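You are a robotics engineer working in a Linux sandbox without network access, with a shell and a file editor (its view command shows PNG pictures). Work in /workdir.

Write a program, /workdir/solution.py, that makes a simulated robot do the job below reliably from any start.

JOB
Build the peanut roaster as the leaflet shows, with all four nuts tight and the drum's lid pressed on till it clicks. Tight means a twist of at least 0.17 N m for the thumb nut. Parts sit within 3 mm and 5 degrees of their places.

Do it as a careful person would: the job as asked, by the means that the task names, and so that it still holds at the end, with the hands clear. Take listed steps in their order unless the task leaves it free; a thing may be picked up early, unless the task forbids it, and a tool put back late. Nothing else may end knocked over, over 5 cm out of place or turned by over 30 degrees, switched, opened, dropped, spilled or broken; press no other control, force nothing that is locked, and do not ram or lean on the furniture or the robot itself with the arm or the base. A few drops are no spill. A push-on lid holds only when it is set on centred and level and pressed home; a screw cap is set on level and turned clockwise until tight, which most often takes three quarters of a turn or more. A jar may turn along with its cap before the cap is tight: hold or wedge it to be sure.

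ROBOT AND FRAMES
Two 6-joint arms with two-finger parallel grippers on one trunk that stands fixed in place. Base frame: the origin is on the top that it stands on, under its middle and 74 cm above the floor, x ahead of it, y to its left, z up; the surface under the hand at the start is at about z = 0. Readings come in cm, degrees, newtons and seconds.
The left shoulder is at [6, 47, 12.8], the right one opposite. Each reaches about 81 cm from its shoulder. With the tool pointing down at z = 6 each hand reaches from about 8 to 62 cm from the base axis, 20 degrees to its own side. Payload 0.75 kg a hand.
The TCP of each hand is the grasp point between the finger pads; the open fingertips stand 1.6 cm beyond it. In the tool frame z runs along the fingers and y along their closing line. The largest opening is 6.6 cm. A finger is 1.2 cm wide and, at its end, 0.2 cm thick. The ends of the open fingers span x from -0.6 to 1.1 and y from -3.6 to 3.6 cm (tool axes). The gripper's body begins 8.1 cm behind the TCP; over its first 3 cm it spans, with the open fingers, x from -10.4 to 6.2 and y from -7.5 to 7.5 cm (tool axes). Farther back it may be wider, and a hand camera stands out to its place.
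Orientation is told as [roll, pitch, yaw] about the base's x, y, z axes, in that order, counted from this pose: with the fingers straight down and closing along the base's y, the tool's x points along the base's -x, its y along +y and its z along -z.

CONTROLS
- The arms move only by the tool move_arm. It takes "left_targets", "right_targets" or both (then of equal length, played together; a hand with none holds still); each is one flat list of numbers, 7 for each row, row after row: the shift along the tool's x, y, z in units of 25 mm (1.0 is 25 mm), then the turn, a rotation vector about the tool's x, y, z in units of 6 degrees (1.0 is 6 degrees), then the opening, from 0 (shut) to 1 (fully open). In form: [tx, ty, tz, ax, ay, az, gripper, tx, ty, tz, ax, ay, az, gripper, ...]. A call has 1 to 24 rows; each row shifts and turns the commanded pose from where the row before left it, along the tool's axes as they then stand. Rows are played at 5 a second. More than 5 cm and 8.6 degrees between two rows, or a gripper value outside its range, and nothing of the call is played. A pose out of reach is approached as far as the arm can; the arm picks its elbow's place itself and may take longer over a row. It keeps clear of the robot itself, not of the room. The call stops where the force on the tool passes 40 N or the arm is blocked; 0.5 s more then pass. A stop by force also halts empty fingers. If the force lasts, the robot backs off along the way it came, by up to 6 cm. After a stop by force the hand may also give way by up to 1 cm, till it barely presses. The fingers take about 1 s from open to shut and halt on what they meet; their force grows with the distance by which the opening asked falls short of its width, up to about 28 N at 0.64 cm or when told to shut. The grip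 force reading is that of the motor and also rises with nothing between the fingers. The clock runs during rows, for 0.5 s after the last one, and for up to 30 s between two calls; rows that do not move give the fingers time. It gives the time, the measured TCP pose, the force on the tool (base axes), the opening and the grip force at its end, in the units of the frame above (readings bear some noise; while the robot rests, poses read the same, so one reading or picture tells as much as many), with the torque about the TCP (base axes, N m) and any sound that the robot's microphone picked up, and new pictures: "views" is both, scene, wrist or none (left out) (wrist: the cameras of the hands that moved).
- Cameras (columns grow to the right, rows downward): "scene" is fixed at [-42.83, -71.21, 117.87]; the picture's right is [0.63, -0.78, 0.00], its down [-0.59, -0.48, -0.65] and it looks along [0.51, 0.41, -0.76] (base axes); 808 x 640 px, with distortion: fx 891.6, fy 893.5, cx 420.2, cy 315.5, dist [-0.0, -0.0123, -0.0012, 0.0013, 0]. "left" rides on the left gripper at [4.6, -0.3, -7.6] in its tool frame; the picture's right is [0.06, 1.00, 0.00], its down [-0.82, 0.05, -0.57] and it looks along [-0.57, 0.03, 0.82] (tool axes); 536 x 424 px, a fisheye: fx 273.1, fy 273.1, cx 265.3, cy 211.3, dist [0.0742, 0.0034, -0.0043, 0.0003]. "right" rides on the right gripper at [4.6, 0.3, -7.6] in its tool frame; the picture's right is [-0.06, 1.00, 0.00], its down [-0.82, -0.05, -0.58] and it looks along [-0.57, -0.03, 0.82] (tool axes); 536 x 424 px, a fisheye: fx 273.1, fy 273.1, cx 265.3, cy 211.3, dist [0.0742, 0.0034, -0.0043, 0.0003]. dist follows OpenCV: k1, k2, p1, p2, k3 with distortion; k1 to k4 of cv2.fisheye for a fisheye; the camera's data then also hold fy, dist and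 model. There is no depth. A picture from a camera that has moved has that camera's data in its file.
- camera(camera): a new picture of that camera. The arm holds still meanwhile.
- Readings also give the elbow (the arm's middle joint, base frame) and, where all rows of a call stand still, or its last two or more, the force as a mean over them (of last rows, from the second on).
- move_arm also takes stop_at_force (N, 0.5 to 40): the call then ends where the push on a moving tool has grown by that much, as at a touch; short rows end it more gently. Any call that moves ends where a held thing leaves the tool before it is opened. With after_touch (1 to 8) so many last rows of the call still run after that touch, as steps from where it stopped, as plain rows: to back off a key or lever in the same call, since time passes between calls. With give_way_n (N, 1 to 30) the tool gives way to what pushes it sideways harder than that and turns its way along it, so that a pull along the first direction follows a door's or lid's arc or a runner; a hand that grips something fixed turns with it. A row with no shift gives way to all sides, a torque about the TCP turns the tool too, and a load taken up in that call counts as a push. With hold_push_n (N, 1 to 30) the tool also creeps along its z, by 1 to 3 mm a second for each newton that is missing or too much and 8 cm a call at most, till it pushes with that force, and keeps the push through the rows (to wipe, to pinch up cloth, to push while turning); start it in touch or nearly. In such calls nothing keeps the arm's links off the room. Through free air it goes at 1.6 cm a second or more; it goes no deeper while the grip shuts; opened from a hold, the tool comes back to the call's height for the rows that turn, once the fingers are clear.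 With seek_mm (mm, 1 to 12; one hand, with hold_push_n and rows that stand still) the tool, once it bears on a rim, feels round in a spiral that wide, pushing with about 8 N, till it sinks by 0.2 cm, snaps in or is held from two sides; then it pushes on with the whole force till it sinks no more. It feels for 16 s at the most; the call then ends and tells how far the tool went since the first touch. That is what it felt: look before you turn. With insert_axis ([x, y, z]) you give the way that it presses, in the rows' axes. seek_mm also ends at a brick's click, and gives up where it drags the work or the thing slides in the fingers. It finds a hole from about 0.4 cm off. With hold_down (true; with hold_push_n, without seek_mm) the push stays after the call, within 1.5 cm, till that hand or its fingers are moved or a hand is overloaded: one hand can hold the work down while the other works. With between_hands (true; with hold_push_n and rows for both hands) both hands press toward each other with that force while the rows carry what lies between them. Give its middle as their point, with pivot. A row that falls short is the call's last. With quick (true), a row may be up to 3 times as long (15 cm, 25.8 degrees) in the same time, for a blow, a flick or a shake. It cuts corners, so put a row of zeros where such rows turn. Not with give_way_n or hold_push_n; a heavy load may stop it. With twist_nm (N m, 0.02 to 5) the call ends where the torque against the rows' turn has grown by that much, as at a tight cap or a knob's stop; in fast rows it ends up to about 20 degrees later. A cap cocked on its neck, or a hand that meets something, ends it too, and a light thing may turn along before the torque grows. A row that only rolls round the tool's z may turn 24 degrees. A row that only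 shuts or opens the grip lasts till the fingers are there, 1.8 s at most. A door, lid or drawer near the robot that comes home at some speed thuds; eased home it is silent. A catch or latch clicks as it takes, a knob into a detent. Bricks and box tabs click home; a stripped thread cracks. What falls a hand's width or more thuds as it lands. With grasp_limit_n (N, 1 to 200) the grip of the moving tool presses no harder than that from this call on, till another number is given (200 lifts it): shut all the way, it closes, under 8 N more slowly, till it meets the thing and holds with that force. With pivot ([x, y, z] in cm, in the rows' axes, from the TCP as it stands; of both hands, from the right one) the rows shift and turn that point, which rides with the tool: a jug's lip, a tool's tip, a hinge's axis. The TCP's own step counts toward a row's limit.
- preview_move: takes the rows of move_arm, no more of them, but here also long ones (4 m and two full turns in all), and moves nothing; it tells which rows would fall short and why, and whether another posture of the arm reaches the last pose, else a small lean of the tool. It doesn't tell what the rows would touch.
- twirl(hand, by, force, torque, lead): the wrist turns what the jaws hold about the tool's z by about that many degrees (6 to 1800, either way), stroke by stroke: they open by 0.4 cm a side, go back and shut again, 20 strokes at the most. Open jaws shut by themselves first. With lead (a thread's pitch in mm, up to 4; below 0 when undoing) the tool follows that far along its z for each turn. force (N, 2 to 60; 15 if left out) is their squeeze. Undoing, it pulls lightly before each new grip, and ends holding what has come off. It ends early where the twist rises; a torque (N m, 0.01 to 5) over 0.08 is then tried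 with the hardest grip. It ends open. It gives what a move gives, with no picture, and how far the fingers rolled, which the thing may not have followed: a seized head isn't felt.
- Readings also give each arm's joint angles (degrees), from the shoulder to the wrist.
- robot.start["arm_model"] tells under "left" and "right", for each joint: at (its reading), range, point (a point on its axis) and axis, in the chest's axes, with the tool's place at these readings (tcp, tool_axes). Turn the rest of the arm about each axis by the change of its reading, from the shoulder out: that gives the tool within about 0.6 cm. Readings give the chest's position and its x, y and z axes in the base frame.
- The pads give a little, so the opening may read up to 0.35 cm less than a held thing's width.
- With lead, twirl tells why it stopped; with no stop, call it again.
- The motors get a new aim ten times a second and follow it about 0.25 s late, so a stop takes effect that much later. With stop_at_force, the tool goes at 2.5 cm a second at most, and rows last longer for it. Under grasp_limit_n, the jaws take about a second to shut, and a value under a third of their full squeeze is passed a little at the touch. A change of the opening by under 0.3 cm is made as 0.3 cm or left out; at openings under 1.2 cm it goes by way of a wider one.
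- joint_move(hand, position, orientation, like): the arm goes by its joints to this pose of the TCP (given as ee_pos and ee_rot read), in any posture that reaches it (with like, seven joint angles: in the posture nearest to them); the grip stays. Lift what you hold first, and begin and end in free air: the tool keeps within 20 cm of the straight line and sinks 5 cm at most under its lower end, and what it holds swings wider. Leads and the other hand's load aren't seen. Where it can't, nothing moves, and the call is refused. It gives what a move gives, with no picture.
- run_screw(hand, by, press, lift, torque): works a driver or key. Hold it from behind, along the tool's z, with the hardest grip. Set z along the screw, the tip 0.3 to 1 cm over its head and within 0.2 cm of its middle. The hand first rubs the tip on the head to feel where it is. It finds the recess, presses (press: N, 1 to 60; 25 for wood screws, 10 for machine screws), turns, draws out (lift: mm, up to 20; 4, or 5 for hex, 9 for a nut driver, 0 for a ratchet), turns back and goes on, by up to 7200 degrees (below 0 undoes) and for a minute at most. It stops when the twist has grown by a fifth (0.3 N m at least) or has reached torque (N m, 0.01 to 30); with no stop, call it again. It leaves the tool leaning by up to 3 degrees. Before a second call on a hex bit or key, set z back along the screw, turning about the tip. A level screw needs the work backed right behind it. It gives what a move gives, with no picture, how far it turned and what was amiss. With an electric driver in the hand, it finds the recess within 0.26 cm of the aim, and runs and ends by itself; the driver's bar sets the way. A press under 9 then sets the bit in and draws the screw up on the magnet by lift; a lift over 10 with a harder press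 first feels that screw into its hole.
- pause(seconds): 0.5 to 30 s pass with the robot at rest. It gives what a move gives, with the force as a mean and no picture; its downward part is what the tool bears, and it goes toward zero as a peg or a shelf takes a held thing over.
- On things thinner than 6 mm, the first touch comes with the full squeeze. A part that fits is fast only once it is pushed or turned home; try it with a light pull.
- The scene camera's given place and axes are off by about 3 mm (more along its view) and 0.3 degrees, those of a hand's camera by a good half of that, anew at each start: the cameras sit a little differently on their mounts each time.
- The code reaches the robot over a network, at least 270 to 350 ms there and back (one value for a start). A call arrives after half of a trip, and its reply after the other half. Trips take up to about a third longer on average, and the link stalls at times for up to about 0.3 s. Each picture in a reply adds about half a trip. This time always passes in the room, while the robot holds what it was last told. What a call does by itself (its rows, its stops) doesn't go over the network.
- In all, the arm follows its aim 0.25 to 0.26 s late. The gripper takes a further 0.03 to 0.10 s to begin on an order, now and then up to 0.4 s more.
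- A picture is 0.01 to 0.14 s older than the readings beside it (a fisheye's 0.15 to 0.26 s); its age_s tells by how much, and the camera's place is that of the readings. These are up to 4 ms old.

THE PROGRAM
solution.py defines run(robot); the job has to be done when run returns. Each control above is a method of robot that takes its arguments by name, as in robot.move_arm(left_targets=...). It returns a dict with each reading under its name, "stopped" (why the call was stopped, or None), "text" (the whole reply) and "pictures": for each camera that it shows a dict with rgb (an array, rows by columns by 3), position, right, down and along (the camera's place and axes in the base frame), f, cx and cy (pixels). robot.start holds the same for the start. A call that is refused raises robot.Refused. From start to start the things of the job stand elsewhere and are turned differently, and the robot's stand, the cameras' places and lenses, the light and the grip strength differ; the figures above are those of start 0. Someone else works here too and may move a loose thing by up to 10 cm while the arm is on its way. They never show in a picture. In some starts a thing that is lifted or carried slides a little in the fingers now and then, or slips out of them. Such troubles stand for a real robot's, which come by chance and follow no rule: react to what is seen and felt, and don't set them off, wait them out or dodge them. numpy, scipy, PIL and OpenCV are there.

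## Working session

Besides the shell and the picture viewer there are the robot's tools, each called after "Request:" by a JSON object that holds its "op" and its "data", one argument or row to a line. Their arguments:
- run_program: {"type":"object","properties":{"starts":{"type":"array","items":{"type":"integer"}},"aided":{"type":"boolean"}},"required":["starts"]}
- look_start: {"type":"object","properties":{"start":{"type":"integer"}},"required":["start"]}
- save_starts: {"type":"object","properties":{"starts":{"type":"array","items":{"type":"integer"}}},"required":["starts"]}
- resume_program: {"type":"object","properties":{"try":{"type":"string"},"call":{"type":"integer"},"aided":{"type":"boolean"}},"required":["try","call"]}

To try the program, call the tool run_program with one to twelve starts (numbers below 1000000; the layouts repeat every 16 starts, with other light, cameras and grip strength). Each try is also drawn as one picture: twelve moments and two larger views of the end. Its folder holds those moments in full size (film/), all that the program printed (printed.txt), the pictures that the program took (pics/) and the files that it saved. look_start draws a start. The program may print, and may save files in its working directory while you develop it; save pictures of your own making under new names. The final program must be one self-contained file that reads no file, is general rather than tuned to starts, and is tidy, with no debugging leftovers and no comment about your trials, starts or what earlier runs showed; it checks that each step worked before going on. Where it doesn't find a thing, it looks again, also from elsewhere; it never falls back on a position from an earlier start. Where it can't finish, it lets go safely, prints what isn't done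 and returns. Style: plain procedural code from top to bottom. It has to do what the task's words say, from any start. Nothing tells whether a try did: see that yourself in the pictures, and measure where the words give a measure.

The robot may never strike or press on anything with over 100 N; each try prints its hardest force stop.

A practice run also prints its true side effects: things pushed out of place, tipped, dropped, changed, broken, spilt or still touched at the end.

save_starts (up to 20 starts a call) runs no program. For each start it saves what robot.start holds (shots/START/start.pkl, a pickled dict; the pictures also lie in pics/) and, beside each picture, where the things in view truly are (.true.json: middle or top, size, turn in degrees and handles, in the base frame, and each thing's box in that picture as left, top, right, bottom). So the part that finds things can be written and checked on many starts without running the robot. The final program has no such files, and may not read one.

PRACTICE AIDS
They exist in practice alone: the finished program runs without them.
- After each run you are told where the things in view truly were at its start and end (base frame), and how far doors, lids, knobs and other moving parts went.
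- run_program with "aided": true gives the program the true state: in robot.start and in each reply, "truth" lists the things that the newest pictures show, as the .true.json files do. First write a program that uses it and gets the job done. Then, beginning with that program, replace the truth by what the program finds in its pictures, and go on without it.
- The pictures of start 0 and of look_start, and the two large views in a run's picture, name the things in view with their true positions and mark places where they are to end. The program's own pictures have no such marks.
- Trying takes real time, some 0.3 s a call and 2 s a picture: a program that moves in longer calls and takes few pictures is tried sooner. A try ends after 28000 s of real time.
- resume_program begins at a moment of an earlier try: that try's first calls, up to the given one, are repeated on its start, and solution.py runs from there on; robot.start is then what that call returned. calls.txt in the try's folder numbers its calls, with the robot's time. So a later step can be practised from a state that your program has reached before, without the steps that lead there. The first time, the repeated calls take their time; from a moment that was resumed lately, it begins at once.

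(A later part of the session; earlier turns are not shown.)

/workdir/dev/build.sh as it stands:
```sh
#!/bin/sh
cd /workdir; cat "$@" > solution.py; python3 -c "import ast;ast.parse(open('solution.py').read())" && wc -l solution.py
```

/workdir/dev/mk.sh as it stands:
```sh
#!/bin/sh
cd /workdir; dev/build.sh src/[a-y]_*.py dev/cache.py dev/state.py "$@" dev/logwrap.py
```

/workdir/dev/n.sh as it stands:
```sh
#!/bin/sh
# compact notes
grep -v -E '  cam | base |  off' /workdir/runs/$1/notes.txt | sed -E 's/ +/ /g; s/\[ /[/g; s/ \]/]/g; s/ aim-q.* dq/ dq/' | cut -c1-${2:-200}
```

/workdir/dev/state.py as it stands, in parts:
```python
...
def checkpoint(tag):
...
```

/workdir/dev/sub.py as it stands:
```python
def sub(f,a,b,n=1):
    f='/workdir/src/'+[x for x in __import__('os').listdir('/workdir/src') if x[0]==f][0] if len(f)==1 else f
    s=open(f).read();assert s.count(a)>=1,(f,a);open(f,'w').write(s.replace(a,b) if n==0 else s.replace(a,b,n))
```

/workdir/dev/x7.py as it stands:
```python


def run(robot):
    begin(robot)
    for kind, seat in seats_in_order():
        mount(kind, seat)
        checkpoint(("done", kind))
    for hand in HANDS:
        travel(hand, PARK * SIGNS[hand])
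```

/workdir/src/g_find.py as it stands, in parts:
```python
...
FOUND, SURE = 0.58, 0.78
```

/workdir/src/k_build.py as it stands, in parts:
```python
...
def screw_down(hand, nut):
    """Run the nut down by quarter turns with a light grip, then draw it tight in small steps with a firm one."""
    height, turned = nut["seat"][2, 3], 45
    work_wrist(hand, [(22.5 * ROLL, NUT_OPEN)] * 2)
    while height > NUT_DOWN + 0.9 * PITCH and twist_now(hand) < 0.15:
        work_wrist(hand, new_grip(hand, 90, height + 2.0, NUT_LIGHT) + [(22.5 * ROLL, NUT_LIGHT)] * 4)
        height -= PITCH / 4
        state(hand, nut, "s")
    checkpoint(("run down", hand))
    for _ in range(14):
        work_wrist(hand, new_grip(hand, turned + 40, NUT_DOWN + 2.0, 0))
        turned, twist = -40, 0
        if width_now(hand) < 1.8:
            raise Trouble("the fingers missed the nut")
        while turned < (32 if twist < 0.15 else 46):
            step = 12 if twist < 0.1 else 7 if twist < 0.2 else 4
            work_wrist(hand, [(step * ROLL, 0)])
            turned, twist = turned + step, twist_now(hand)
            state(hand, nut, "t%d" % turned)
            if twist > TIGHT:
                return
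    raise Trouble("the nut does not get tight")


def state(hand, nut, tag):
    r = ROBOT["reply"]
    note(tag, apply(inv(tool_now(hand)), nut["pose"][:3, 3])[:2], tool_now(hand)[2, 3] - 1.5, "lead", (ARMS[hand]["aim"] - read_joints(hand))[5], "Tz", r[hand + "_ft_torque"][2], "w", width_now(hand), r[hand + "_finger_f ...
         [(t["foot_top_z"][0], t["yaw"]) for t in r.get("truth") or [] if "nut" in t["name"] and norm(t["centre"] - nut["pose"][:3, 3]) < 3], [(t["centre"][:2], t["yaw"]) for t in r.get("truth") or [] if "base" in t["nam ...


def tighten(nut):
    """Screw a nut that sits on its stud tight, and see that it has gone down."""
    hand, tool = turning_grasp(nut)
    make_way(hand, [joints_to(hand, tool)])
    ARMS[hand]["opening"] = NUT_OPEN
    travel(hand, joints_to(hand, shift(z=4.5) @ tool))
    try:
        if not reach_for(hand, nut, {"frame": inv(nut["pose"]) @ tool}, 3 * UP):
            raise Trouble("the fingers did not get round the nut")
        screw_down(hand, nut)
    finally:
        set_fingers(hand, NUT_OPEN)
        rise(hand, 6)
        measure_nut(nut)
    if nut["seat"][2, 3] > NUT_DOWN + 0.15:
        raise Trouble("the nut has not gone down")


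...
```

Request:
{"op": "resume_program", "data": {
  "try": "016_start0",
  "call": 76,
  "aided": true
}}

```text
start 0: the program ran to its end; ended at 326 s after 114 calls; force stops 0; side effects: none; picture: runs/017_start0/film.png
truly, at the start (base frame, cm): roaster base middle [31.5, -2.0, 4.1], turned -90.0 degrees; ash pan middle [32.7, 45.4, 1.7], turned 82.0 degrees; grate bar middle [35.3, -18.5, 1.0], turned -14.0 degrees; grate bar middle [26.4, -44.2, 2.0], turned 29.0 degrees; grate bar middle [23.8, -18.3, 1.0], turned -152.0 degrees; grate bar middle [20.4, -35.0, 1.0], turned -90.0 degrees; long side panel middle [42.0, -22.4, 3.6], turned 0.0 degrees; short end panel middle [43.0, -30.0, 3.6], turned 0.0 degrees; red bridge middle [28.5, -55.0, 3.0], turned 62.0 degrees; brass bearing middle [30.6, 13.9, 2.4], turned -4.0 degrees; long side panel middle [42.0, -26.2, 3.6], turned 0.0 degrees; short end panel middle [43.0, -33.8, 3.6], turned 0.0 degrees; red bridge middle [43.2, -40.5, 4.0], turned 106.0 degrees; brass bearing middle [35.2, 17.0, 2.4], turned -90.0 degrees; roasting drum middle [46.5, 26.9, 7.6], turned -90.0 degrees; thumb nut middle [25.9, 16.9, 1.8], turned 33.0 degrees
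truly, at the end (base frame, cm): roaster base middle [31.6, -2.1, 4.1], turned -91.0 degrees; ash pan middle [32.7, 45.4, 1.7], turned 82.0 degrees; grate bar middle [35.3, -18.5, 1.0], turned -14.0 degrees; grate bar middle [26.4, -44.2, 2.0], turned 29.0 degrees; grate bar middle [23.8, -18.3, 1.0], turned -152.0 degrees; grate bar middle [20.4, -35.0, 1.0], turned -90.0 degrees; long side panel middle [42.0, -22.4, 3.6], turned 0.0 degrees; short end panel middle [43.0, -30.0, 3.6], turned 0.0 degrees; red bridge middle [31.6, -10.9, 9.2], turned 90.0 degrees; brass bearing middle [30.6, 13.9, 2.4], turned -4.0 degrees; long side panel middle [42.0, -26.2, 3.6], turned 0.0 degrees; short end panel middle [43.0, -33.8, 3.6], turned 0.0 degrees; red bridge middle [31.7, 6.8, 9.2], turned -91.0 degrees; brass bearing middle [35.2, 17.0, 2.4], turned -90.0 degrees; roasting drum middle [46.5, 26.9, 7.6], turned -90.0 degrees; thumb nut middle [37.5, 6.7, 7.7], turned 4.0 degrees
real 370 cpu 3
```

Request:
{"op": "resume_program", "data": {
  "try": "016_start2",
  "call": 121,
  "aided": true
}}

```text
start 2: the program ran to its end; ended at 278 s after 38 calls; force stops 0; side effects: none; picture: runs/018_start2/film.png
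truly, at the start (base frame, cm): roaster base middle [30.8, 3.0, 4.1], turned -89.0 degrees; ash pan middle [35.6, 36.9, 2.0], turned 96.0 degrees; grate bar middle [44.2, -39.0, 2.0], turned 166.0 degrees; grate bar middle [33.4, -37.5, 2.0], turned 97.0 degrees; grate bar middle [22.2, -11.1, 1.0], turned -164.0 degrees; grate bar middle [16.8, -23.9, 1.0], turned -47.0 degrees; long side panel middle [42.0, -17.3, 3.6], turned 0.0 degrees; short end panel middle [43.0, -25.0, 3.6], turned 0.0 degrees; red bridge middle [26.3, -30.5, 4.0], turned -17.0 degrees; brass bearing middle [42.8, 11.3, 1.4], turned 33.0 degrees; long side panel middle [42.0, -21.2, 3.6], turned 0.0 degrees; short end panel middle [43.0, -28.8, 3.6], turned 0.0 degrees; red bridge middle [51.6, -47.2, 0.9], turned 88.0 degrees; brass bearing middle [35.2, 22.0, 2.4], turned -90.0 degrees; roasting drum middle [46.5, 31.9, 7.6], turned -90.0 degrees; thumb nut middle [32.1, 17.9, 1.8], turned 63.0 degrees
truly, at the end (base frame, cm): roaster base middle [30.8, 3.0, 4.1], turned -89.0 degrees; ash pan middle [35.6, 36.9, 2.0], turned 96.0 degrees; grate bar middle [44.2, -39.0, 2.0], turned 166.0 degrees; grate bar middle [33.4, -37.5, 2.0], turned 97.0 degrees; grate bar middle [22.2, -11.1, 1.0], turned -164.0 degrees; grate bar middle [16.8, -23.9, 1.0], turned -47.0 degrees; long side panel middle [42.0, -17.3, 3.6], turned 0.0 degrees; short end panel middle [43.0, -25.0, 3.6], turned 0.0 degrees; red bridge middle [30.8, 11.9, 9.2], turned -89.0 degrees; brass bearing middle [30.8, 11.9, 11.4], turned 91.0 degrees; long side panel middle [42.0, -21.2, 3.6], turned 0.0 degrees; short end panel middle [43.0, -28.8, 3.6], turned 0.0 degrees; red bridge middle [31.0, -5.8, 9.2], turned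 91.0 degrees; brass bearing middle [30.9, -5.7, 11.4], turned -90.0 degrees; roasting drum middle [30.9, 0.1, 11.1], turned -90.0 degrees; thumb nut middle [32.1, 17.9, 1.8], turned 63.0 degrees
real 140 cpu 4
```

```bash
cd /workdir && dev/n.sh 017_start0 190 | awk '!/\] s /|| NR%4==0'; echo; dev/n.sh 018_start2 160
```

```text
[5 137s] look nut merit 0.93 0.62 moved [-0. 0.03 0.04 -0.25 0.05 0.08]
[5 137s] reach nut [-0.08 -0.06 -0.21 -0.16 -0.17 0.11] [0.8, -0.6, 1.3]
[8 146s] s [0.1 -0.] 7.72 lead 0.44 Tz 0.03 w 2.19 8.10 [(7.5, -157.0)] [([31.5, -2.0], -90.0)] []
[12 162s] s [0.08 0.02] 7.83 lead 0.55 Tz 0.05 w 2.19 8.30 [(7.4, -156.0)] [([31.5, -2.0], -90.0)] []
[16 177s] s [0.08 0.03] 7.84 lead 0.26 Tz 0.01 w 2.19 7.70 [(7.3, -156.0)] [([31.5, -2.0], -90.0)] []
[20 193s] s [0.06 0.01] 7.72 lead 0.51 Tz 0.02 w 2.19 8.00 [(7.2, -155.0)] [([31.5, -2.0], -90.0)] []
[24 208s] s [0.02 0.01] 7.54 lead 0.55 Tz 0.04 w 2.19 7.40 [(7.1, -155.0)] [([31.5, -2.0], -90.0)] []
[25 210s] CHECKPOINT ('run down', 'left')
[27 214s] t-28 [-0.04 -0.06] 7.56 lead 0.53 Tz 0.03 w 2.13 27.50 [(7.1, -171.0)] [([31.5, -2.0], -90.0)] []
[28 215s] t-16 [-0.05 -0.04] 7.55 lead 0.52 Tz 0.03 w 2.13 28.70 [(7.1, 177.0)] [([31.5, -2.0], -90.0)] []
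[29 216s] t-4 [-0.04 -0.02] 7.54 lead 0.83 Tz 0.01 w 2.13 28.10 [(7.1, 165.0)] [([31.5, -2.0], -90.0)] []
[30 217s] t8 [-0.03 -0.01] 7.54 lead 0.30 Tz 0.03 w 2.13 28.20 [(7.1, 153.0)] [([31.5, -2.0], -90.0)] []
[31 218s] t20 [-0.03 -0.] 7.54 lead 0.41 Tz 0.05 w 2.13 27.30 [(7.1, 140.0)] [([31.5, -2.0], -90.0)] []
[32 219s] t32 [-0.02 0.] 7.54 lead 0.33 Tz -0.01 w 2.13 27.80 [(7.1, 128.0)] [([31.5, -2.0], -90.0)] []
[34 223s] t-28 [0.11 -0.04] 7.54 lead 0.26 Tz 0.02 w 2.28 28.40 [(7.1, 116.0)] [([31.5, -2.0], -90.0)] []
[35 224s] t-16 [0.1 -0.04] 7.54 lead 0.34 Tz 0.02 w 2.28 28.40 [(7.1, 105.0)] [([31.5, -2.0], -90.0)] []
[36 225s] t-4 [0.1 -0.03] 7.54 lead 0.70 Tz 0.04 w 2.28 27.70 [(7.1, 93.0)] [([31.5, -2.0], -90.0)] []
[37 226s] t8 [0.06 -0.01] 7.52 lead 0.37 Tz 0.01 w 2.28 27.70 [(7.1, 80.0)] [([31.5, -2.0], -90.0)] []
[38 227s] t20 [0.06 -0.01] 7.52 lead 0.77 Tz 0.03 w 2.28 27.60 [(7.1, 69.0)] [([31.5, -2.0], -90.0)] []
[39 229s] t32 [0.06 0.] 7.52 lead 0.48 Tz 0.03 w 2.28 27.90 [(7.1, 57.0)] [([31.5, -2.0], -90.0)] []
[41 233s] t-28 [0. -0.05] 7.53 lead 0.28 Tz -0.01 w 2.13 28.10 [(7.1, 48.0)] [([31.5, -2.0], -90.0)] []
[42 234s] t-16 [0.01 -0.04] 7.53 lead 0.36 Tz 0.00 w 2.13 28.00 [(7.1, 37.0)] [([31.5, -2.0], -90.0)] []
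[43 235s] t-4 [0.01 -0.02] 7.53 lead 0.52 Tz 0.01 w 2.13 27.80 [(7.1, 25.0)] [([31.5, -2.0], -90.0)] []
[44 236s] t8 [0.01 -0.02] 7.53 lead 0.27 Tz 0.01 w 2.13 28.70 [(7.1, 13.0)] [([31.5, -2.0], -90.0)] []
[45 237s] t20 [0. -0.01] 7.53 lead 0.41 Tz 0.08 w 2.13 27.60 [(7.1, 1.0)] [([31.5, -2.0], -90.0)] []
[46 238s] t32 [0.01 -0.01] 7.53 lead 0.41 Tz 0.07 w 2.13 28.40 [(7.1, -11.0)] [([31.5, -2.0], -90.0)] []
[48 242s] t-28 [0.07 -0.06] 7.40 lead 0.39 Tz -0.02 w 2.28 27.90 [(7.1, -22.0)] [([31.5, -2.0], -90.0)] []
[49 243s] t-16 [0.06 -0.05] 7.40 lead 0.74 Tz 0.02 w 2.28 28.20 [(7.1, -34.0)] [([31.5, -2.0], -90.0)] []
[50 244s] t-4 [0.06 -0.04] 7.40 lead 0.32 Tz 0.00 w 2.28 27.70 [(7.1, -46.0)] [([31.5, -2.0], -90.0)] []
[51 245s] t8 [0.06 -0.04] 7.40 lead 0.65 Tz 0.07 w 2.28 28.10 [(7.1, -58.0)] [([31.5, -2.0], -90.0)] []
[52 246s] t20 [0.05 -0.03] 7.40 lead 0.75 Tz 0.03 w 2.28 28.10 [(7.1, -70.0)] [([31.5, -2.0], -90.0)] []
[53 247s] t32 [0.06 -0.02] 7.42 lead 0.36 Tz 0.06 w 2.28 28.10 [(7.1, -82.0)] [([31.5, -2.0], -90.0)] []
[55 251s] t-28 [0.08 -0.06] 7.50 lead 0.40 Tz 0.01 w 2.22 28.50 [(7.1, -94.0)] [([31.5, -2.0], -90.0)] []
[56 252s] t-16 [0.07 -0.05] 7.50 lead 0.40 Tz 0.04 w 2.22 28.50 [(7.1, -105.0)] [([31.5, -2.0], -90.0)] []
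[57 253s] t-4 [0.06 -0.04] 7.50 lead 0.53 Tz 0.05 w 2.22 28.10 [(7.1, -117.0)] [([31.5, -2.0], -90.0)] []
[58 254s] t8 [0.05 -0.03] 7.51 lead 0.32 Tz 0.00 w 2.22 27.60 [(7.1, -129.0)] [([31.5, -2.0], -90.0)] []
[59 255s] t20 [0.04 -0.02] 7.51 lead 0.58 Tz 0.03 w 2.22 27.60 [(7.1, -140.0)] [([31.5, -2.0], -90.0)] []
[60 256s] t32 [0.02 -0.01] 7.50 lead 0.45 Tz 0.03 w 2.16 27.90 [(7.1, -148.0)] [([31.5, -2.0], -90.0)] []
[62 261s] t-28 [0.06 -0.06] 7.51 lead 0.62 Tz 0.04 w 2.28 27.40 [(7.0, -159.0)] [([31.5, -2.0], -90.0)] []
[63 262s] t-16 [0.05 -0.06] 7.51 lead 0.57 Tz 0.01 w 2.28 27.70 [(7.0, -171.0)] [([31.5, -2.0], -90.0)] []
[64 263s] t-4 [0.05 -0.05] 7.51 lead 0.38 Tz 0.04 w 2.28 27.80 [(7.0, 177.0)] [([31.5, -2.0], -90.0)] []
[65 264s] t8 [0.05 -0.03] 7.51 lead 0.73 Tz 0.02 w 2.28 28.10 [(7.0, 165.0)] [([31.5, -2.0], -90.0)] []
[66 265s] t20 [0.04 -0.02] 7.51 lead 0.66 Tz 0.04 w 2.28 28.20 [(7.0, 153.0)] [([31.5, -2.0], -90.0)] []
[67 266s] t32 [0.05 -0.01] 7.51 lead 0.56 Tz 0.07 w 2.28 28.30 [(7.0, 141.0)] [([31.5, -2.0], -90.0)] []
[69 270s] t-28 [0.09 -0.04] 7.50 lead 0.48 Tz 0.00 w 2.25 28.30 [(7.0, 130.0)] [([31.5, -2.0], -90.0)] []
[70 271s] t-16 [0.08 -0.03] 7.50 lead 0.56 Tz 0.00 w 2.25 28.10 [(7.0, 118.0)] [([31.5, -2.0], -90.0)] []
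[71 272s] t-4 [0.08 -0.03] 7.50 lead 0.71 Tz 0.03 w 2.25 27.90 [(7.0, 106.0)] [([31.5, -2.0], -90.0)] []
[72 273s] t8 [0.06 -0.04] 7.46 lead 0.61 Tz 0.03 w 2.25 28.10 [(7.0, 94.0)] [([31.5, -2.0], -90.0)] []
[73 274s] t20 [0.06 -0.03] 7.45 lead 0.44 Tz 0.03 w 2.25 28.00 [(7.0, 82.0)] [([31.5, -2.0], -90.0)] []
[74 275s] t32 [0.05 -0.01] 7.45 lead 0.65 Tz 0.01 w 2.22 28.10 [(7.0, 71.0)] [([31.5, -2.0], -90.0)] []
[76 279s] t-28 [0.09 -0.04] 7.39 lead 0.44 Tz 0.01 w 2.22 28.00 [(7.0, 60.0)] [([31.5, -2.0], -90.0)] []
[77 280s] t-16 [0.08 -0.04] 7.39 lead 0.47 Tz -0.03 w 2.22 27.90 [(7.0, 47.0)] [([31.5, -2.0], -90.0)] []
[78 282s] t-4 [0.08 -0.04] 7.39 lead 0.57 Tz 0.06 w 2.22 28.00 [(7.0, 35.0)] [([31.5, -2.0], -90.0)] []
[79 283s] t8 [0.08 -0.04] 7.41 lead 1.40 Tz 0.21 w 2.22 28.30 [(7.0, 24.0)] [([31.5, -2.0], -90.0)] []
[80 284s] t12 [0.08 -0.04] 7.41 lead 1.57 Tz 0.26 w 2.22 27.70 [(7.0, 20.0)] [([31.5, -2.0], -90.0)] []
[81 285s] t16 [0.08 -0.04] 7.41 lead 2.17 Tz 0.31 w 2.22 27.80 [(7.0, 17.0)] [([31.5, -2.0], -90.0)] []
[85 288s] NUT HEIGHT 7.08 0.66
[89 294s] look nut merit 0.95 0.62 moved [0.02 -0.02 0.03 0.23 0.04 -0.04]
[89 294s] reach nut [-0.18 -0.05 -0.16 0.1 -0.04 -0.11] [0.6, 0.2, 1.5]
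[91 297s] CHECKPOINT ('run down', 'left')
[93 301s] t-28 [0.25 0.] 7.47 lead 2.96 Tz 0.42 w 2.13 27.80 [(7.0, 11.0)] [([31.5, -2.0], -90.0)] []
[94 302s] t-24 [0.23 0.] 7.48 lead 3.43 Tz 0.51 w 2.13 28.50 [(7.0, 8.0)] [([31.5, -2.0], -90.0)] []
[95 304s] t-20 [0.19 0.01] 7.48 lead 3.36 Tz 0.50 w 2.16 27.90 [(7.0, 7.0)] [([31.5, -2.0], -90.0)] []
[96 304s] t-16 [0.09 -0.] 7.50 lead 2.67 Tz 0.41 w 2.22 27.60 [(7.0, 6.0)] [([31.5, -2.0], -90.0)] []
[97 306s] t-12 [0.04 -0.02] 7.50 lead 2.63 Tz 0.35 w 2.25 28.20 [(7.0, 6.0)] [([31.5, -2.0], -90.0)] []
[98 307s] t-8 [-0.06 -0.01] 7.48 lead 2.41 Tz 0.31 w 2.28 28.10 [(7.0, 6.0)] [([31.5, -2.0], -90.0)] []
[99 308s] t-4 [-0.15 -0.03] 7.48 lead 1.92 Tz 0.27 w 2.28 28.10 [(7.0, 5.0)] [([31.5, -2.0], -90.0)] []
[100 309s] t0 [-0.23 -0.05] 7.49 lead 1.55 Tz 0.19 w 2.22 28.70 [(7.0, 5.0)] [([31.5, -2.0], -90.0)] []
[101 310s] t7 [-0.36 -0.09] 7.48 lead 1.30 Tz 0.14 w 2.13 28.20 [(7.0, 5.0)] [([31.5, -2.0], -90.0)] []
[102 311s] t14 [-0.46 -0.1] 7.47 lead 2.50 Tz 0.32 w 2.10 27.70 [(7.0, 5.0)] [([31.5, -2.0], -90.0)] []
[103 312s] t18 [-0.52 -0.08] 7.47 lead 2.43 Tz 0.34 w 2.10 28.50 [(7.0, 5.0)] [([31.5, -2.0], -90.0)] []
[104 313s] t22 [-0.52 -0.06] 7.46 lead 1.33 Tz 0.16 w 2.04 28.10 [(7.0, 5.0)] [([31.6, -2.0], -90.0)] []
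[105 314s] t29 [-0.49 -0.03] 7.47 lead 2.12 Tz 0.29 w 1.98 28.40 [(7.0, 4.0)] [([31.6, -2.0], -91.0)] []
[106 315s] t33 [-0.46 -0.05] 7.48 lead 1.39 Tz 0.15 w 1.98 28.10 [(7.0, 4.0)] [([31.6, -2.0], -91.0)] []
[107 316s] t40 [-0.53 -0.13] 7.43 lead 2.18 Tz 0.28 w 1.86 28.00 [(7.0, 4.0)] [([31.6, -2.0], -91.0)] []
[108 317s] t44 [-0.53 -0.13] 7.43 lead 5.53 Tz 0.86 w 1.86 28.30 [(7.0, 4.0)] [([31.6, -2.1], -91.0)] []
[112 320s] NUT HEIGHT 7.06 0.63

[0 210s] PICK lid left [19.06 18.11 0.6] 0.80 final
[3 217s] look lid merit 0.90 0.64 moved [-0.01 0.01 -0. 0.43 0.75 0.23]
[6 221s] look lid merit 0.79 0.54 moved [0.05 0.02 0.01 -0.06 -0.11 -0.03]
[6 221s] reach lid [-0.08 0.03 -0.04 -0.13 -0.05 0.34] [0.4, -0.3, 3.7]
[7 223s] shut lid 1.42 21.70
[10 231s] q [-63.1 15.64 73.73 6.05 69.2 -0.75]
[12 231s] held lid 0.60 868 grip change [-0.05 0.03 -0. -0.44 -0.35 0.17]
[13 234s] near [-0.06 0.04 1.8 -0.49 -0.28 -0.46] [0.16 -0.69 0.36 -0.13 -0.35 0.05]
[14 237s] slide None 0.30 -> [0.02 0. 0.92 0.41 -0.2 -0.4] F [0.5, -0.5, 2.1] dq [0.01 0.83 0.27 0.15 -0.21 -0.05] 
[15 238s] slide None 0.30 -> [0.02 0. 0.89 0.41 -0.2 -0.39] F [-0.2, -1.0, 1.6] dq [0. 0. 0.06 0. -0.06 -0.01] 
[16 239s] slide None 0.30 -> [0.04 -0.01 0.87 0.41 -0.2 -0.39] F [-0.2, -0.4, 1.8] dq [0.02 0.04 -0.02 -0.01 -0.02 0.02] 
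[17 241s] slide [0. -0.25 0.] 0.30 -> [0.08 -0.24 0.55 0.31 0.06 0.25] F [-1.3, 1.4, 0.4] dq [0.02 0.46 -0.07 -0.06 -0.43 -0.65] 
[18 242s] slide None -0.10 -> [0.17 -0.39 0.3 0.16 0.22 0.32] F [-1.3, 2.6, 1.3] dq [0.14 0.3 0.07 -0.22 -0.47 0.08] 
[19 243s] press 0.50 [-0.09 -0.21 -0. -0.47 -0.48 -0.69] [2.6, -7.5, 2.1] [0]
[20 245s] press 0.90 [-0.2 -0.1 0.03 -1.11 -0.41 -0.78] [3.0, -9.1, 3.6] [1]
[21 246s] press 1.30 [-0.04 -0.18 -0.02 -1.8 -0.55 -0.58] [0.0, -1.6, 9.6] [0]
[22 248s] press 1.70 [0.02 -0.22 -0.03 -2.28 -0.64 -0.42] [0.7, -4.1, 15.4] [1]
[23 249s] press 2.10 [0.06 -0.23 -0.04 -2.86 -0.47 -0.56] [1.4, -4.1, 18.2] [1]
[24 250s] press 2.50 [0.03 -0.23 -0.08 -3.83 -0.66 -0.42] [2.7, -6.1, 20.5] [1]
[25 251s] press 2.90 [-0.07 -0.25 -0.16 -4.22 -1.12 -0.38] [2.9, -8.6, 22.2] heard: snap [0]
[27 258s] roll 1 -1.76 [3] [4.0, -7.3, 1.7]
[28 259s] roll 1 -0.46 [1] [3.9, -7.9, 0.6]
[29 260s] roll 1 0.26 [1] [2.8, -6.0, 1.3]
[30 262s] roll 1 1.10 [0] [3.2, -6.0, 1.5]
[31 262s] roll 1 1.90 [1] [2.7, -5.6, 2.6]
[36 269s] LID 0.54 [0.01 0. -0.01 0.15 -0.08 0.13] 0.03 0.06 [0]
```

```bash
cd /workdir && python - <<'EOF'
exec(open('dev/sub.py').read())
sub('k','while turned < (32 if twist < 0.15 else 46):','while turned < (30 if twist < 0.15 else 44):')
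sub('k','step = 12 if twist < 0.1 else 7 if twist < 0.2 else 4','step = 15 if twist < 0.1 else 7 if twist < 0.2 else 4')
sub('k','NUT_DOWN + 0.15:','NUT_DOWN + 0.25:')
sub('k','''        state(hand, nut, "s")
    checkpoint(("run down", hand))
''','''    state(hand, nut, "s%.2f" % nut["seat"][2, 3])
''')
sub('k','''            state(hand, nut, "t%d" % turned)
''','''            if twist > 0.1: state(hand, nut, "t%d,%d" % (_, turned))
''')
sub('k','for _ in range(14):\n        work_wrist','for _ in range(16):\n        work_wrist')
EOF
dev/mk.sh dev/x7.py; df -h /workdir | tail -1; du -sh runs; rm cache/st_*
```

```text
2397 solution.py
/dev/vda        252G  2.4G   79G   3% /
892M	runs
```

Request:
{"op": "run_program", "data": {
  "starts": [0,1,2,4],
  "aided": true
}}

```text
start 0: the program ran to its end; ended at 1248 s after 679 calls; force stops 0; side effects: none; picture: runs/019_start0/film.png
truly, at the start (base frame, cm): roaster base middle [31.5, -2.0, 4.1], turned -90.0 degrees; ash pan middle [32.7, 45.4, 1.7], turned 82.0 degrees; grate bar middle [35.3, -18.5, 1.0], turned -14.0 degrees; grate bar middle [26.4, -44.2, 2.0], turned 29.0 degrees; grate bar middle [23.8, -18.3, 1.0], turned -152.0 degrees; grate bar middle [20.4, -35.0, 1.0], turned -90.0 degrees; long side panel middle [42.0, -22.4, 3.6], turned 0.0 degrees; short end panel middle [43.0, -30.0, 3.6], turned 0.0 degrees; red bridge middle [28.5, -55.0, 3.0], turned 62.0 degrees; brass bearing middle [30.6, 13.9, 2.4], turned -4.0 degrees; long side panel middle [42.0, -26.2, 3.6], turned 0.0 degrees; short end panel middle [43.0, -33.8, 3.6], turned 0.0 degrees; red bridge middle [43.2, -40.5, 4.0], turned 106.0 degrees; brass bearing middle [35.2, 17.0, 2.4], turned -90.0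 degrees; roasting drum middle [46.5, 26.9, 7.6], turned -90.0 degrees; thumb nut middle [25.9, 16.9, 1.8], turned 33.0 degrees
truly, at the end (base frame, cm): roaster base middle [31.5, -2.0, 4.1], turned -90.0 degrees; ash pan middle [31.5, -2.0, 2.0], turned -90.0 degrees; grate bar middle [31.5, -6.8, 3.0], turned -180.0 degrees; grate bar middle [31.6, 2.8, 3.0], turned -180.0 degrees; grate bar middle [31.6, -3.7, 3.0], turned -180.0 degrees; grate bar middle [31.4, -0.4, 3.0], turned 0.0 degrees; long side panel middle [37.3, -2.0, 3.6], turned 90.0 degrees; short end panel middle [31.4, 6.8, 3.6], turned 180.0 degrees; red bridge middle [31.5, -10.8, 9.2], turned 90.0 degrees; brass bearing middle [30.6, 13.9, 2.4], turned -4.0 degrees; long side panel middle [25.7, -2.0, 3.6], turned 90.0 degrees; short end panel middle [31.5, -10.8, 3.6], turned 0.0 degrees; red bridge middle [31.4, 6.8, 9.2], turned -90.0 degrees; brass bearing middle [35.2, 17.0, 2.4], turned -90.0 degrees; roasting drum middle [46.5, 26.9, 7.6], turned -90.0 degrees; thumb nut middle [25.7, -10.8, 7.7], turned -87.0 degrees
a92f91ab59 bas0.00 lea0.84 rac0.65 cra0.74 lon0.76 lon0.75 sho0.76 sho0.74 dru0.72 pan0.93 bri0.95 bri0.93 lid0.82 bea0.87 bea0.85 nut0.89 nut0.86 nut0.85 nut0.82 bar0.83 bar0.98 bar0.94 bar0.91
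Traceback (most recent call last):
  File "solution.py", line 2393, in run
    real_run(Logged(robot))
    ~~~~~~~~^^^^^^^^^^^^^^^
  File "solution.py", line 2359, in run
    mount(kind, seat)
    ~~~~~^^^^^^^^^^^^
  File "solution.py", line 2296, in mount
    raise Trouble("no %s could be fitted" % kind)
<run_path>.Trouble: no nut could be fitted

real 2238 cpu 93

start 1: the program ran to its end; ended at 437 s after 239 calls; force stops 0; side effects: roaster end a is still touched; picture: runs/019_start1/film.png
truly, at the start (base frame, cm): roaster base middle [30.6, 2.9, 4.1], turned -89.0 degrees; ash pan middle [36.0, 47.9, 1.9], turned -93.0 degrees; grate bar middle [23.7, -39.4, 2.0], turned -20.0 degrees; grate bar middle [27.4, -14.4, 1.7], turned 61.0 degrees; grate bar middle [15.3, -14.7, 1.0], turned -50.0 degrees; grate bar middle [19.9, -30.8, 1.2], turned -41.0 degrees; long side panel middle [42.0, -17.5, 3.6], turned 0.0 degrees; short end panel middle [43.0, -25.1, 3.6], turned 0.0 degrees; red bridge middle [33.7, -48.8, 3.0], turned 66.0 degrees; brass bearing middle [15.8, 25.4, 1.4], turned 145.0 degrees; long side panel middle [42.0, -21.3, 3.6], turned 0.0 degrees; short end panel middle [43.0, -28.9, 3.6], turned 0.0 degrees; red bridge middle [46.0, -34.3, 4.0], turned -96.0 degrees; brass bearing middle [35.2, 22.0, 2.4], turned -90.0 degrees; roasting drum middle [46.5, 31.9, 7.6], turned -90.0 degrees; thumb nut middle [19.4, 45.2, 0.8], turned -115.0 degrees
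truly, at the end (base frame, cm): roaster base middle [30.6, 2.9, 4.1], turned -89.0 degrees; ash pan middle [30.7, 2.9, 2.0], turned 91.0 degrees; grate bar middle [30.8, 4.5, 3.0], turned -179.0 degrees; grate bar middle [30.8, -1.9, 3.0], turned 1.0 degrees; grate bar middle [30.7, 1.3, 3.0], turned -178.0 degrees; grate bar middle [30.7, 7.6, 3.0], turned 1.0 degrees; long side panel middle [36.4, 3.1, 3.6], turned 91.0 degrees; short end panel middle [30.4, 0.4, 26.5], turned -87.0 degrees; red bridge middle [33.7, -48.8, 3.0], turned 66.0 degrees; brass bearing middle [15.8, 25.4, 1.4], turned 145.0 degrees; long side panel middle [24.9, 2.8, 3.6], turned 91.0 degrees; short end panel middle [43.0, -28.8, 3.6], turned 0.0 degrees; red bridge middle [46.0, -34.3, 4.0], turned -96.0 degrees; brass bearing middle [35.2, 22.0, 2.4], turned -90.0 degrees; roasting drum middle [46.5, 31.9, 7.6], turned -90.0 degrees; thumb nut middle [19.4, 45.2, 0.8], turned -115.0 degrees
de8c1e3441 bas0.00 lea0.77 rac0.64 cra0.70 lon0.72 lon0.57 sho0.67 sho0.68 dru0.55 pan0.83 bri0.83 bri0.87 lid0.79 bea0.76 bea0.69 nut0.79 nut0.76 nut0.73 nut0.72 bar0.95 bar0.92 bar0.89 bar0.91
Traceback (most recent call last):
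  File "solution.py", line 2393, in run
    real_run(Logged(robot))
    ~~~~~~~~^^^^^^^^^^^^^^^
  File "solution.py", line 2359, in run
    mount(kind, seat)
    ~~~~~^^^^^^^^^^^^
  File "solution.py", line 2296, in mount
    raise Trouble("no %s could be fitted" % kind)
<run_path>.Trouble: no short could be fitted

real 807 cpu 85

start 2: the program ran to its end; ended at 384 s after 219 calls; force stops 0; side effects: roaster end a is still touched; picture: runs/019_start2/film.png
truly, at the start (base frame, cm): roaster base middle [30.8, 3.0, 4.1], turned -89.0 degrees; ash pan middle [35.6, 36.9, 2.0], turned 96.0 degrees; grate bar middle [44.2, -39.0, 2.0], turned 166.0 degrees; grate bar middle [33.4, -37.5, 2.0], turned 97.0 degrees; grate bar middle [22.2, -11.1, 1.0], turned -164.0 degrees; grate bar middle [16.8, -23.9, 1.0], turned -47.0 degrees; long side panel middle [42.0, -17.3, 3.6], turned 0.0 degrees; short end panel middle [43.0, -25.0, 3.6], turned 0.0 degrees; red bridge middle [26.3, -30.5, 4.0], turned -17.0 degrees; brass bearing middle [42.8, 11.3, 1.4], turned 33.0 degrees; long side panel middle [42.0, -21.2, 3.6], turned 0.0 degrees; short end panel middle [43.0, -28.8, 3.6], turned 0.0 degrees; red bridge middle [51.6, -47.2, 0.9], turned 88.0 degrees; brass bearing middle [35.2, 22.0, 2.4], turned -90.0 degrees; roasting drum middle [46.5, 31.9, 7.6], turned -90.0 degrees; thumb nut middle [32.1, 17.9, 1.8], turned 63.0 degrees
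truly, at the end (base frame, cm): roaster base middle [30.9, 3.0, 4.1], turned -89.0 degrees; ash pan middle [30.9, 3.0, 2.0], turned 90.0 degrees; grate bar middle [30.8, 7.9, 3.0], turned 0.0 degrees; grate bar middle [30.9, 4.7, 3.0], turned -180.0 degrees; grate bar middle [31.0, -1.8, 3.0], turned -180.0 degrees; grate bar middle [30.9, 1.5, 3.0], turned 0.0 degrees; long side panel middle [36.7, 3.1, 3.6], turned 91.0 degrees; short end panel middle [30.3, -0.1, 26.7], turned -88.0 degrees; red bridge middle [26.3, -30.5, 4.0], turned -16.0 degrees; brass bearing middle [42.8, 11.3, 1.4], turned 33.0 degrees; long side panel middle [25.1, 2.9, 3.6], turned 91.0 degrees; short end panel middle [43.0, -28.8, 3.6], turned 0.0 degrees; red bridge middle [51.6, -47.2, 0.9], turned 88.0 degrees; brass bearing middle [35.2, 22.0, 2.4], turned -90.0 degrees; roasting drum middle [46.5, 31.9, 7.6], turned -90.0 degrees; thumb nut middle [32.1, 17.9, 1.8], turned 63.0 degrees
e8d63d6c41 bas0.00 lea0.80 rac0.66 cra0.66 lon0.73 lon0.73 sho0.68 sho0.72 dru0.72 pan0.90 bri0.92 bri0.95 lid0.89 bea0.86 bea0.75 nut0.83 nut0.88 nut0.82 nut0.88 bar0.99 bar0.99 bar0.93 bar0.93
Traceback (most recent call last):
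  File "solution.py", line 2393, in run
    real_run(Logged(robot))
    ~~~~~~~~^^^^^^^^^^^^^^^
  File "solution.py", line 2359, in run
    mount(kind, seat)
    ~~~~~^^^^^^^^^^^^
  File "solution.py", line 2296, in mount
    raise Trouble("no %s could be fitted" % kind)
<run_path>.Trouble: no short could be fitted

real 703 cpu 68

start 4: the program ran to its end; ended at 320 s after 173 calls; force stops 0; side effects: none; picture: runs/019_start4/film.png
truly, at the start (base frame, cm): roaster base middle [32.2, 0.3, 4.1], turned -87.0 degrees; ash pan middle [35.2, 38.8, 2.0], turned -90.0 degrees; grate bar middle [26.5, -40.2, 2.0], turned 35.0 degrees; grate bar middle [19.0, -23.6, 1.6], turned -137.0 degrees; grate bar middle [47.9, -47.2, 1.0], turned 164.0 degrees; grate bar middle [18.2, -13.5, 1.0], turned 6.0 degrees; long side panel middle [42.0, -17.4, 3.6], turned 0.0 degrees; short end panel middle [43.0, -25.0, 3.6], turned 0.0 degrees; red bridge middle [39.7, -33.7, 4.0], turned -85.0 degrees; brass bearing middle [18.9, 37.4, 1.4], turned 88.0 degrees; long side panel middle [42.0, -21.2, 3.6], turned 0.0 degrees; short end panel middle [43.0, -28.8, 3.6], turned 0.0 degrees; red bridge middle [48.5, -38.1, 4.0], turned -94.0 degrees; brass bearing middle [35.2, 22.0, 2.4], turned -90.0 degrees; roasting drum middle [46.5, 31.9, 7.6], turned -90.0 degrees; thumb nut middle [34.1, 50.5, 0.8], turned -9.0 degrees
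truly, at the end (base frame, cm): roaster base middle [32.2, 0.3, 4.1], turned -87.0 degrees; ash pan middle [32.3, 0.3, 2.0], turned -87.0 degrees; grate bar middle [32.2, 2.0, 3.0], turned -177.0 degrees; grate bar middle [32.4, -1.2, 3.0], turned -177.0 degrees; grate bar middle [32.0, 5.2, 3.0], turned 3.0 degrees; grate bar middle [32.7, -4.4, 3.0], turned 3.0 degrees; long side panel middle [41.9, -14.1, 0.7], turned 0.0 degrees; short end panel middle [43.0, -25.0, 3.6], turned 0.0 degrees; red bridge middle [39.7, -33.7, 4.0], turned -85.0 degrees; brass bearing middle [18.9, 37.4, 1.4], turned 88.0 degrees; long side panel middle [38.0, 0.7, 3.6], turned 93.0 degrees; short end panel middle [43.0, -28.8, 3.6], turned 0.0 degrees; red bridge middle [48.5, -38.1, 4.0], turned -94.0 degrees; brass bearing middle [35.2, 22.0, 2.4], turned -90.0 degrees; roasting drum middle [46.5, 31.9, 7.6], turned -90.0 degrees; thumb nut middle [34.1, 50.5, 0.8], turned -9.0 degrees
93927d0bf3 bas0.00 lea0.78 rac0.69 cra0.67 lon0.70 lon0.69 sho0.71 sho0.80 dru0.73 pan0.91 bri0.89 bri0.93 lid0.80 bea0.82 bea0.80 nut0.80 nut0.84 nut0.90 nut0.81 bar1.01 bar0.99 bar0.89 bar0.98
Traceback (most recent call last):
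  File "solution.py", line 2393, in run
    real_run(Logged(robot))
    ~~~~~~~~^^^^^^^^^^^^^^^
  File "solution.py", line 2359, in run
    mount(kind, seat)
    ~~~~~^^^^^^^^^^^^
  File "solution.py", line 2296, in mount
    raise Trouble("no %s could be fitted" % kind)
<run_path>.Trouble: no long could be fitted

real 511 cpu 28
```

```bash
cd /workdir && cat > dev/t.sh <<'EOF'
#!/bin/sh
# one line per event
for r in "$@"; do echo "== $r"; grep -E "PICK|TROUBLE|RESULT|STOPPED|REFUSED|FOUND|NUT H|LID|\] t[0-9]" /workdir/runs/$r/notes.txt | sed -E 's/ +/ /g; s/\[ /[/g; s/ \]/]/g' | awk '{k=$0; sub(/^\[[0-9]+ [0-9]+s\]/,"",k); if(!(k in seen)) print; seen[k]=1}' | cut -c1-${W:-110}; done
EOF
chmod +x dev/t.sh; dev/t.sh 019_start0 | head -90
```

```text
== 019_start0
[1 1s] PICK pan left [32.04 45.1 0.76] 0.60 final
[21 40s] RESULT pan 0.69 1.02 2605 [-0.06 0.09 -0.03 -0.14 0.07 0.05]
[22 43s] PICK bar right [34.67 -18.69 0.08] 1.76 final
[44 83s] RESULT bar 0.57 0.14 759 [-0.05 0.08 0.07 0.42 0.08 -0.23]
[45 86s] PICK bar right [23.14 -18.57 0.] 0.62 final
[69 125s] RESULT bar 0.57 0.10 776 [0.12 -0.05 0.13 -2.38 -0.03 -0.21]
[70 128s] PICK bar right [19.86 -35.24 0.05] 2.26 final
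[92 165s] RESULT bar 0.59 0.11 923 [-0.04 -0.07 0.03 -0.97 -0.39 -0.11]
[93 168s] PICK bar right [25.79 -44.41 0.92] 1.32 final
[121 218s] RESULT bar 0.68 0.03 899 [0. -0.04 0.13 0.13 -0.54 -0.09]
[122 221s] PICK long right [41.37 -22.65 1.06] 0.89 final
[161 283s] RESULT long 0.54 0.81 931 [-0.1 -0.02 -0.03 -0.49 -0.57 0.48]
[162 286s] PICK long right [41.38 -26.44 1.09] 0.57 final
[188 334s] RESULT long 0.68 0.79 1015 [0.15 -0. -0. 0.61 -0.08 -0.18]
[189 337s] PICK short right [42.38 -30.24 1.11] 2.91 final
[219 395s] TROUBLE the short did not go in
[250 448s] RESULT short 0.67 0.79 1002 [0.03 0.02 0.07 0.23 -0.03 -0.21]
[251 451s] PICK short right [42.41 -33.92 0.92] 0.29 final
[276 491s] RESULT short 0.73 0.88 762 [-0.02 0.07 0.07 -0.01 -0.14 -0.16]
[277 494s] PICK bridge right [42.63 -40.72 1.16] 1.92 final
[299 535s] RESULT bridge 0.55 0.90 1911 [0.03 0.05 0.01 -0.41 -0.28 -0.03]
[300 538s] PICK bridge right [27.87 -55.27 0.13] 0.38 final
[309 556s] STOPPED move_arm stopped in row 8 (right hand): the held thing left the tool; the commanded pose is
[309 560s] TROUBLE the bridge slipped out
[317 569s] FOUND bridge 0.92 [37.81 -41.95 1.14] tilt 0.21
[317 569s] PICK bridge right [37.81 -41.95 1.14] 0.31 final
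[327 591s] STOPPED move_arm stopped in row 7 (right hand): the held thing left the tool; the commanded pose is
[335 602s] FOUND bridge 0.68 [41.08 -26.71 2.18] tilt 1.04
[335 602s] PICK bridge right [41.08 -26.71 2.18] 0.31 final
[357 645s] RESULT bridge 0.60 1.08 1709 [-0.06 -0.09 0.08 0.74 0.14 -0.05]
[358 649s] PICK nut right [17.78 8.17 -0.06] 0.50 final
[378 686s] RESULT nut 0.62 0.94 397 [-0.08 0.02 -0.03 -0.41 -1. 0.06]
[423 808s] t2,12 [0.19 -0.03] 7.52 lead 1.14 Tz 0.14 w 2.13 27.90 [] [([31.5, -2.0], -90.0)] []
[424 809s] t2,19 [0.19 -0.04] 7.53 lead 1.75 Tz 0.23 w 2.13 28.10 [] [([31.5, -2.0], -90.0)] []
[425 810s] t2,23 [0.2 -0.04] 7.54 lead 2.08 Tz 0.27 w 2.13 27.90 [] [([31.5, -2.0], -90.0)] []
[426 811s] t2,27 [0.21 -0.05] 7.53 lead 2.40 Tz 0.31 w 2.13 28.60 [] [([31.5, -2.0], -90.0)] []
[430 814s] NUT HEIGHT 6.78 0.55
[431 817s] PICK nut left [25.28 16.72 0.95] 6.40 stopover
[442 839s] PICK nut right [16. -0.5 0.] 0.21 final
[466 886s] RESULT nut 0.42 0.63 357 [-0.07 -0.05 0.04 0.21 -1.03 0.02]
[562 1056s] t12,5 [-0.27 0.04] 7.40 lead 1.08 Tz 0.13 w 2.16 27.80 [(7.0, -76.0)] [([31.5, -2.0], -90.0)] []
[563 1057s] t12,12 [-0.3 0.06] 7.40 lead 1.35 Tz 0.13 w 2.13 29.10 [(7.0, -80.0)] [([31.5, -2.0], -90.0)] []
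[564 1058s] t12,19 [-0.33 0.06] 7.40 lead 1.93 Tz 0.25 w 2.13 27.80 [(7.0, -83.0)] [([31.5, -2.0], -90.0)] []
[565 1060s] t12,23 [-0.34 0.08] 7.40 lead 1.77 Tz 0.22 w 2.13 28.20 [(7.0, -85.0)] [([31.5, -2.0], -90.0)] []
[566 1060s] t12,27 [-0.37 0.09] 7.40 lead 2.23 Tz 0.30 w 2.13 27.90 [(7.0, -86.0)] [([31.5, -2.0], -90.0)] []
[567 1062s] t12,31 [-0.41 0.11] 7.39 lead 2.37 Tz 0.33 w 2.16 28.30 [(7.0, -87.0)] [([31.5, -2.0], -90.0)] []
[571 1065s] NUT HEIGHT 6.86 0.58
[572 1068s] PICK nut left [16.92 20.8 -0.09] 0.64 final
[614 1141s] TROUBLE the nut did not go in
[632 1167s] RESULT nut 0.22 -0.38 375 [-0.02 -0.03 0.11 -1.23 -0.01 -0.04]
[632 1167s] TROUBLE the nut does not sit right
[640 1180s] FOUND nut 0.92 [37.86 9.75 -0.04] tilt 0.82
[640 1180s] PICK nut left [37.86 9.75 -0.04] 0.85 final
[650 1196s] STOPPED move_arm stopped in row 6 (left hand): the held thing left the tool; the commanded pose is
[650 1199s] TROUBLE the nut slipped out
[658 1210s] FOUND nut 0.79 [37.31 9.72 0.97] tilt 89.66
[658 1210s] PICK nut left [14.34 31.62 -0.1] 1.54 final
[659 1210s] STOPPED move_arm stopped in row 17 (left hand): the arm was blocked (upper arm on something outsid
[659 1217s] TROUBLE the left arm was stopped: stopped in row 17 (left hand): the arm was blocked (upper arm on
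[661 1219s] STOPPED move_arm stopped in row 3 (left hand): the arm was blocked (upper arm on something outside
[661 1220s] TROUBLE the left arm was stopped: stopped in row 3 (left hand): the arm was blocked (upper arm on 
[669 1232s] STOPPED move_arm stopped in row 2 (left hand): the arm was blocked (upper arm on something outside
[669 1233s] TROUBLE the left arm was stopped: stopped in row 2 (left hand): the arm was blocked (upper arm on 
```

```bash
cd /workdir && dev/t.sh 019_start1 019_start2 019_start4 | grep -v -E "PICK (pan|bar)"
```

```text
== 019_start1
[21 42s] RESULT pan 0.63 0.99 2761 [0.01 0.09 -0.01 -0.18 0.15 0.05]
[44 89s] TROUBLE the bar did not go in
[59 114s] RESULT bar 0.49 0.27 714 [0.01 -0.05 0.11 -2.66 0.3 -0.18]
[85 162s] RESULT bar 0.50 0.08 680 [-0.07 -0.07 0.13 -2.9 0.13 0.18]
[111 208s] RESULT bar 0.56 0.07 932 [0.04 0.03 0.03 -0.17 0.22 0.01]
[155 285s] RESULT bar 0.46 0.00 827 [-0.06 -0.01 0.12 -2.07 0.82 -0.65]
[156 288s] PICK long right [41.67 -17.61 0.99] 1.46 final
[189 344s] RESULT long 0.50 0.98 975 [0.08 0.13 -0.09 1.38 -0.36 0.29]
[190 347s] PICK long right [41.66 -21.46 0.99] 0.73 final
[217 394s] RESULT long 0.63 0.78 1025 [0.09 0.03 0.03 0.83 -0.57 0.01]
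[218 397s] PICK short right [42.66 -25.28 0.99] 8.89 handover
[239 437s] TROUBLE no free way for the right arm
== 019_start2
[21 38s] RESULT pan 0.58 0.97 2301 [-0.02 -0.01 -0. -0.84 0.04 0.24]
[44 79s] RESULT bar 0.57 0.22 740 [0.02 -0.05 0.02 -2.28 0.05 -0.17]
[71 126s] RESULT bar 0.69 0.13 937 [-0.04 -0.03 0.02 0.29 0.24 0.05]
[100 173s] RESULT bar 0.65 0.07 935 [-0. 0.02 -0. 0.86 0. -0.03]
[125 220s] RESULT bar 0.70 0.14 799 [0.03 0.04 0.03 -0.65 -0.01 0.02]
[126 223s] PICK long right [41.63 -17.57 0.99] 1.48 final
[158 276s] RESULT long 0.67 0.80 954 [-0.01 0.02 0.01 0.71 0.13 0.03]
[159 279s] PICK long right [41.59 -21.38 1.06] 0.73 final
[200 345s] RESULT long 0.60 0.79 919 [0.17 0.01 0.06 0.26 -0.25 0.51]
[201 348s] PICK short right [42.6 -25.19 1.08] 8.97 handover
[219 384s] TROUBLE no free way for the right arm
== 019_start4
[24 43s] RESULT pan 0.63 1.03 2325 [-0.07 0.04 -0.04 -0.03 0.1 0.31]
[53 93s] RESULT bar 0.51 0.10 884 [0.13 -0.01 0. -0.17 -0.08 -0.09]
[76 134s] RESULT bar 0.55 0.25 704 [0.09 -0.1 -0.02 -1.62 0.28 0.12]
[99 178s] RESULT bar 0.66 0.10 928 [-0.02 0.03 0.02 1.04 0.16 -0.03]
[124 229s] RESULT bar 0.70 0.10 865 [-0.03 -0.02 0. -1.1 -0.32 -0.05]
[125 232s] PICK long right [42.03 -17.46 1.07] 1.37 final
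[133 246s] STOPPED move_arm stopped in row 5 (right hand): the held thing left the tool; the commanded pose is
[133 248s] TROUBLE the long slipped out
[141 258s] FOUND long 0.99 [41.92 -16.7 1.31] tilt 103.28
[141 258s] PICK long right [42.01 -21.1 1.03] 1.37 final
[172 316s] RESULT long 0.67 0.80 1069 [-0.02 -0.07 0.02 -1.23 0.11 -0.12]
[173 319s] TROUBLE no long can be taken
```

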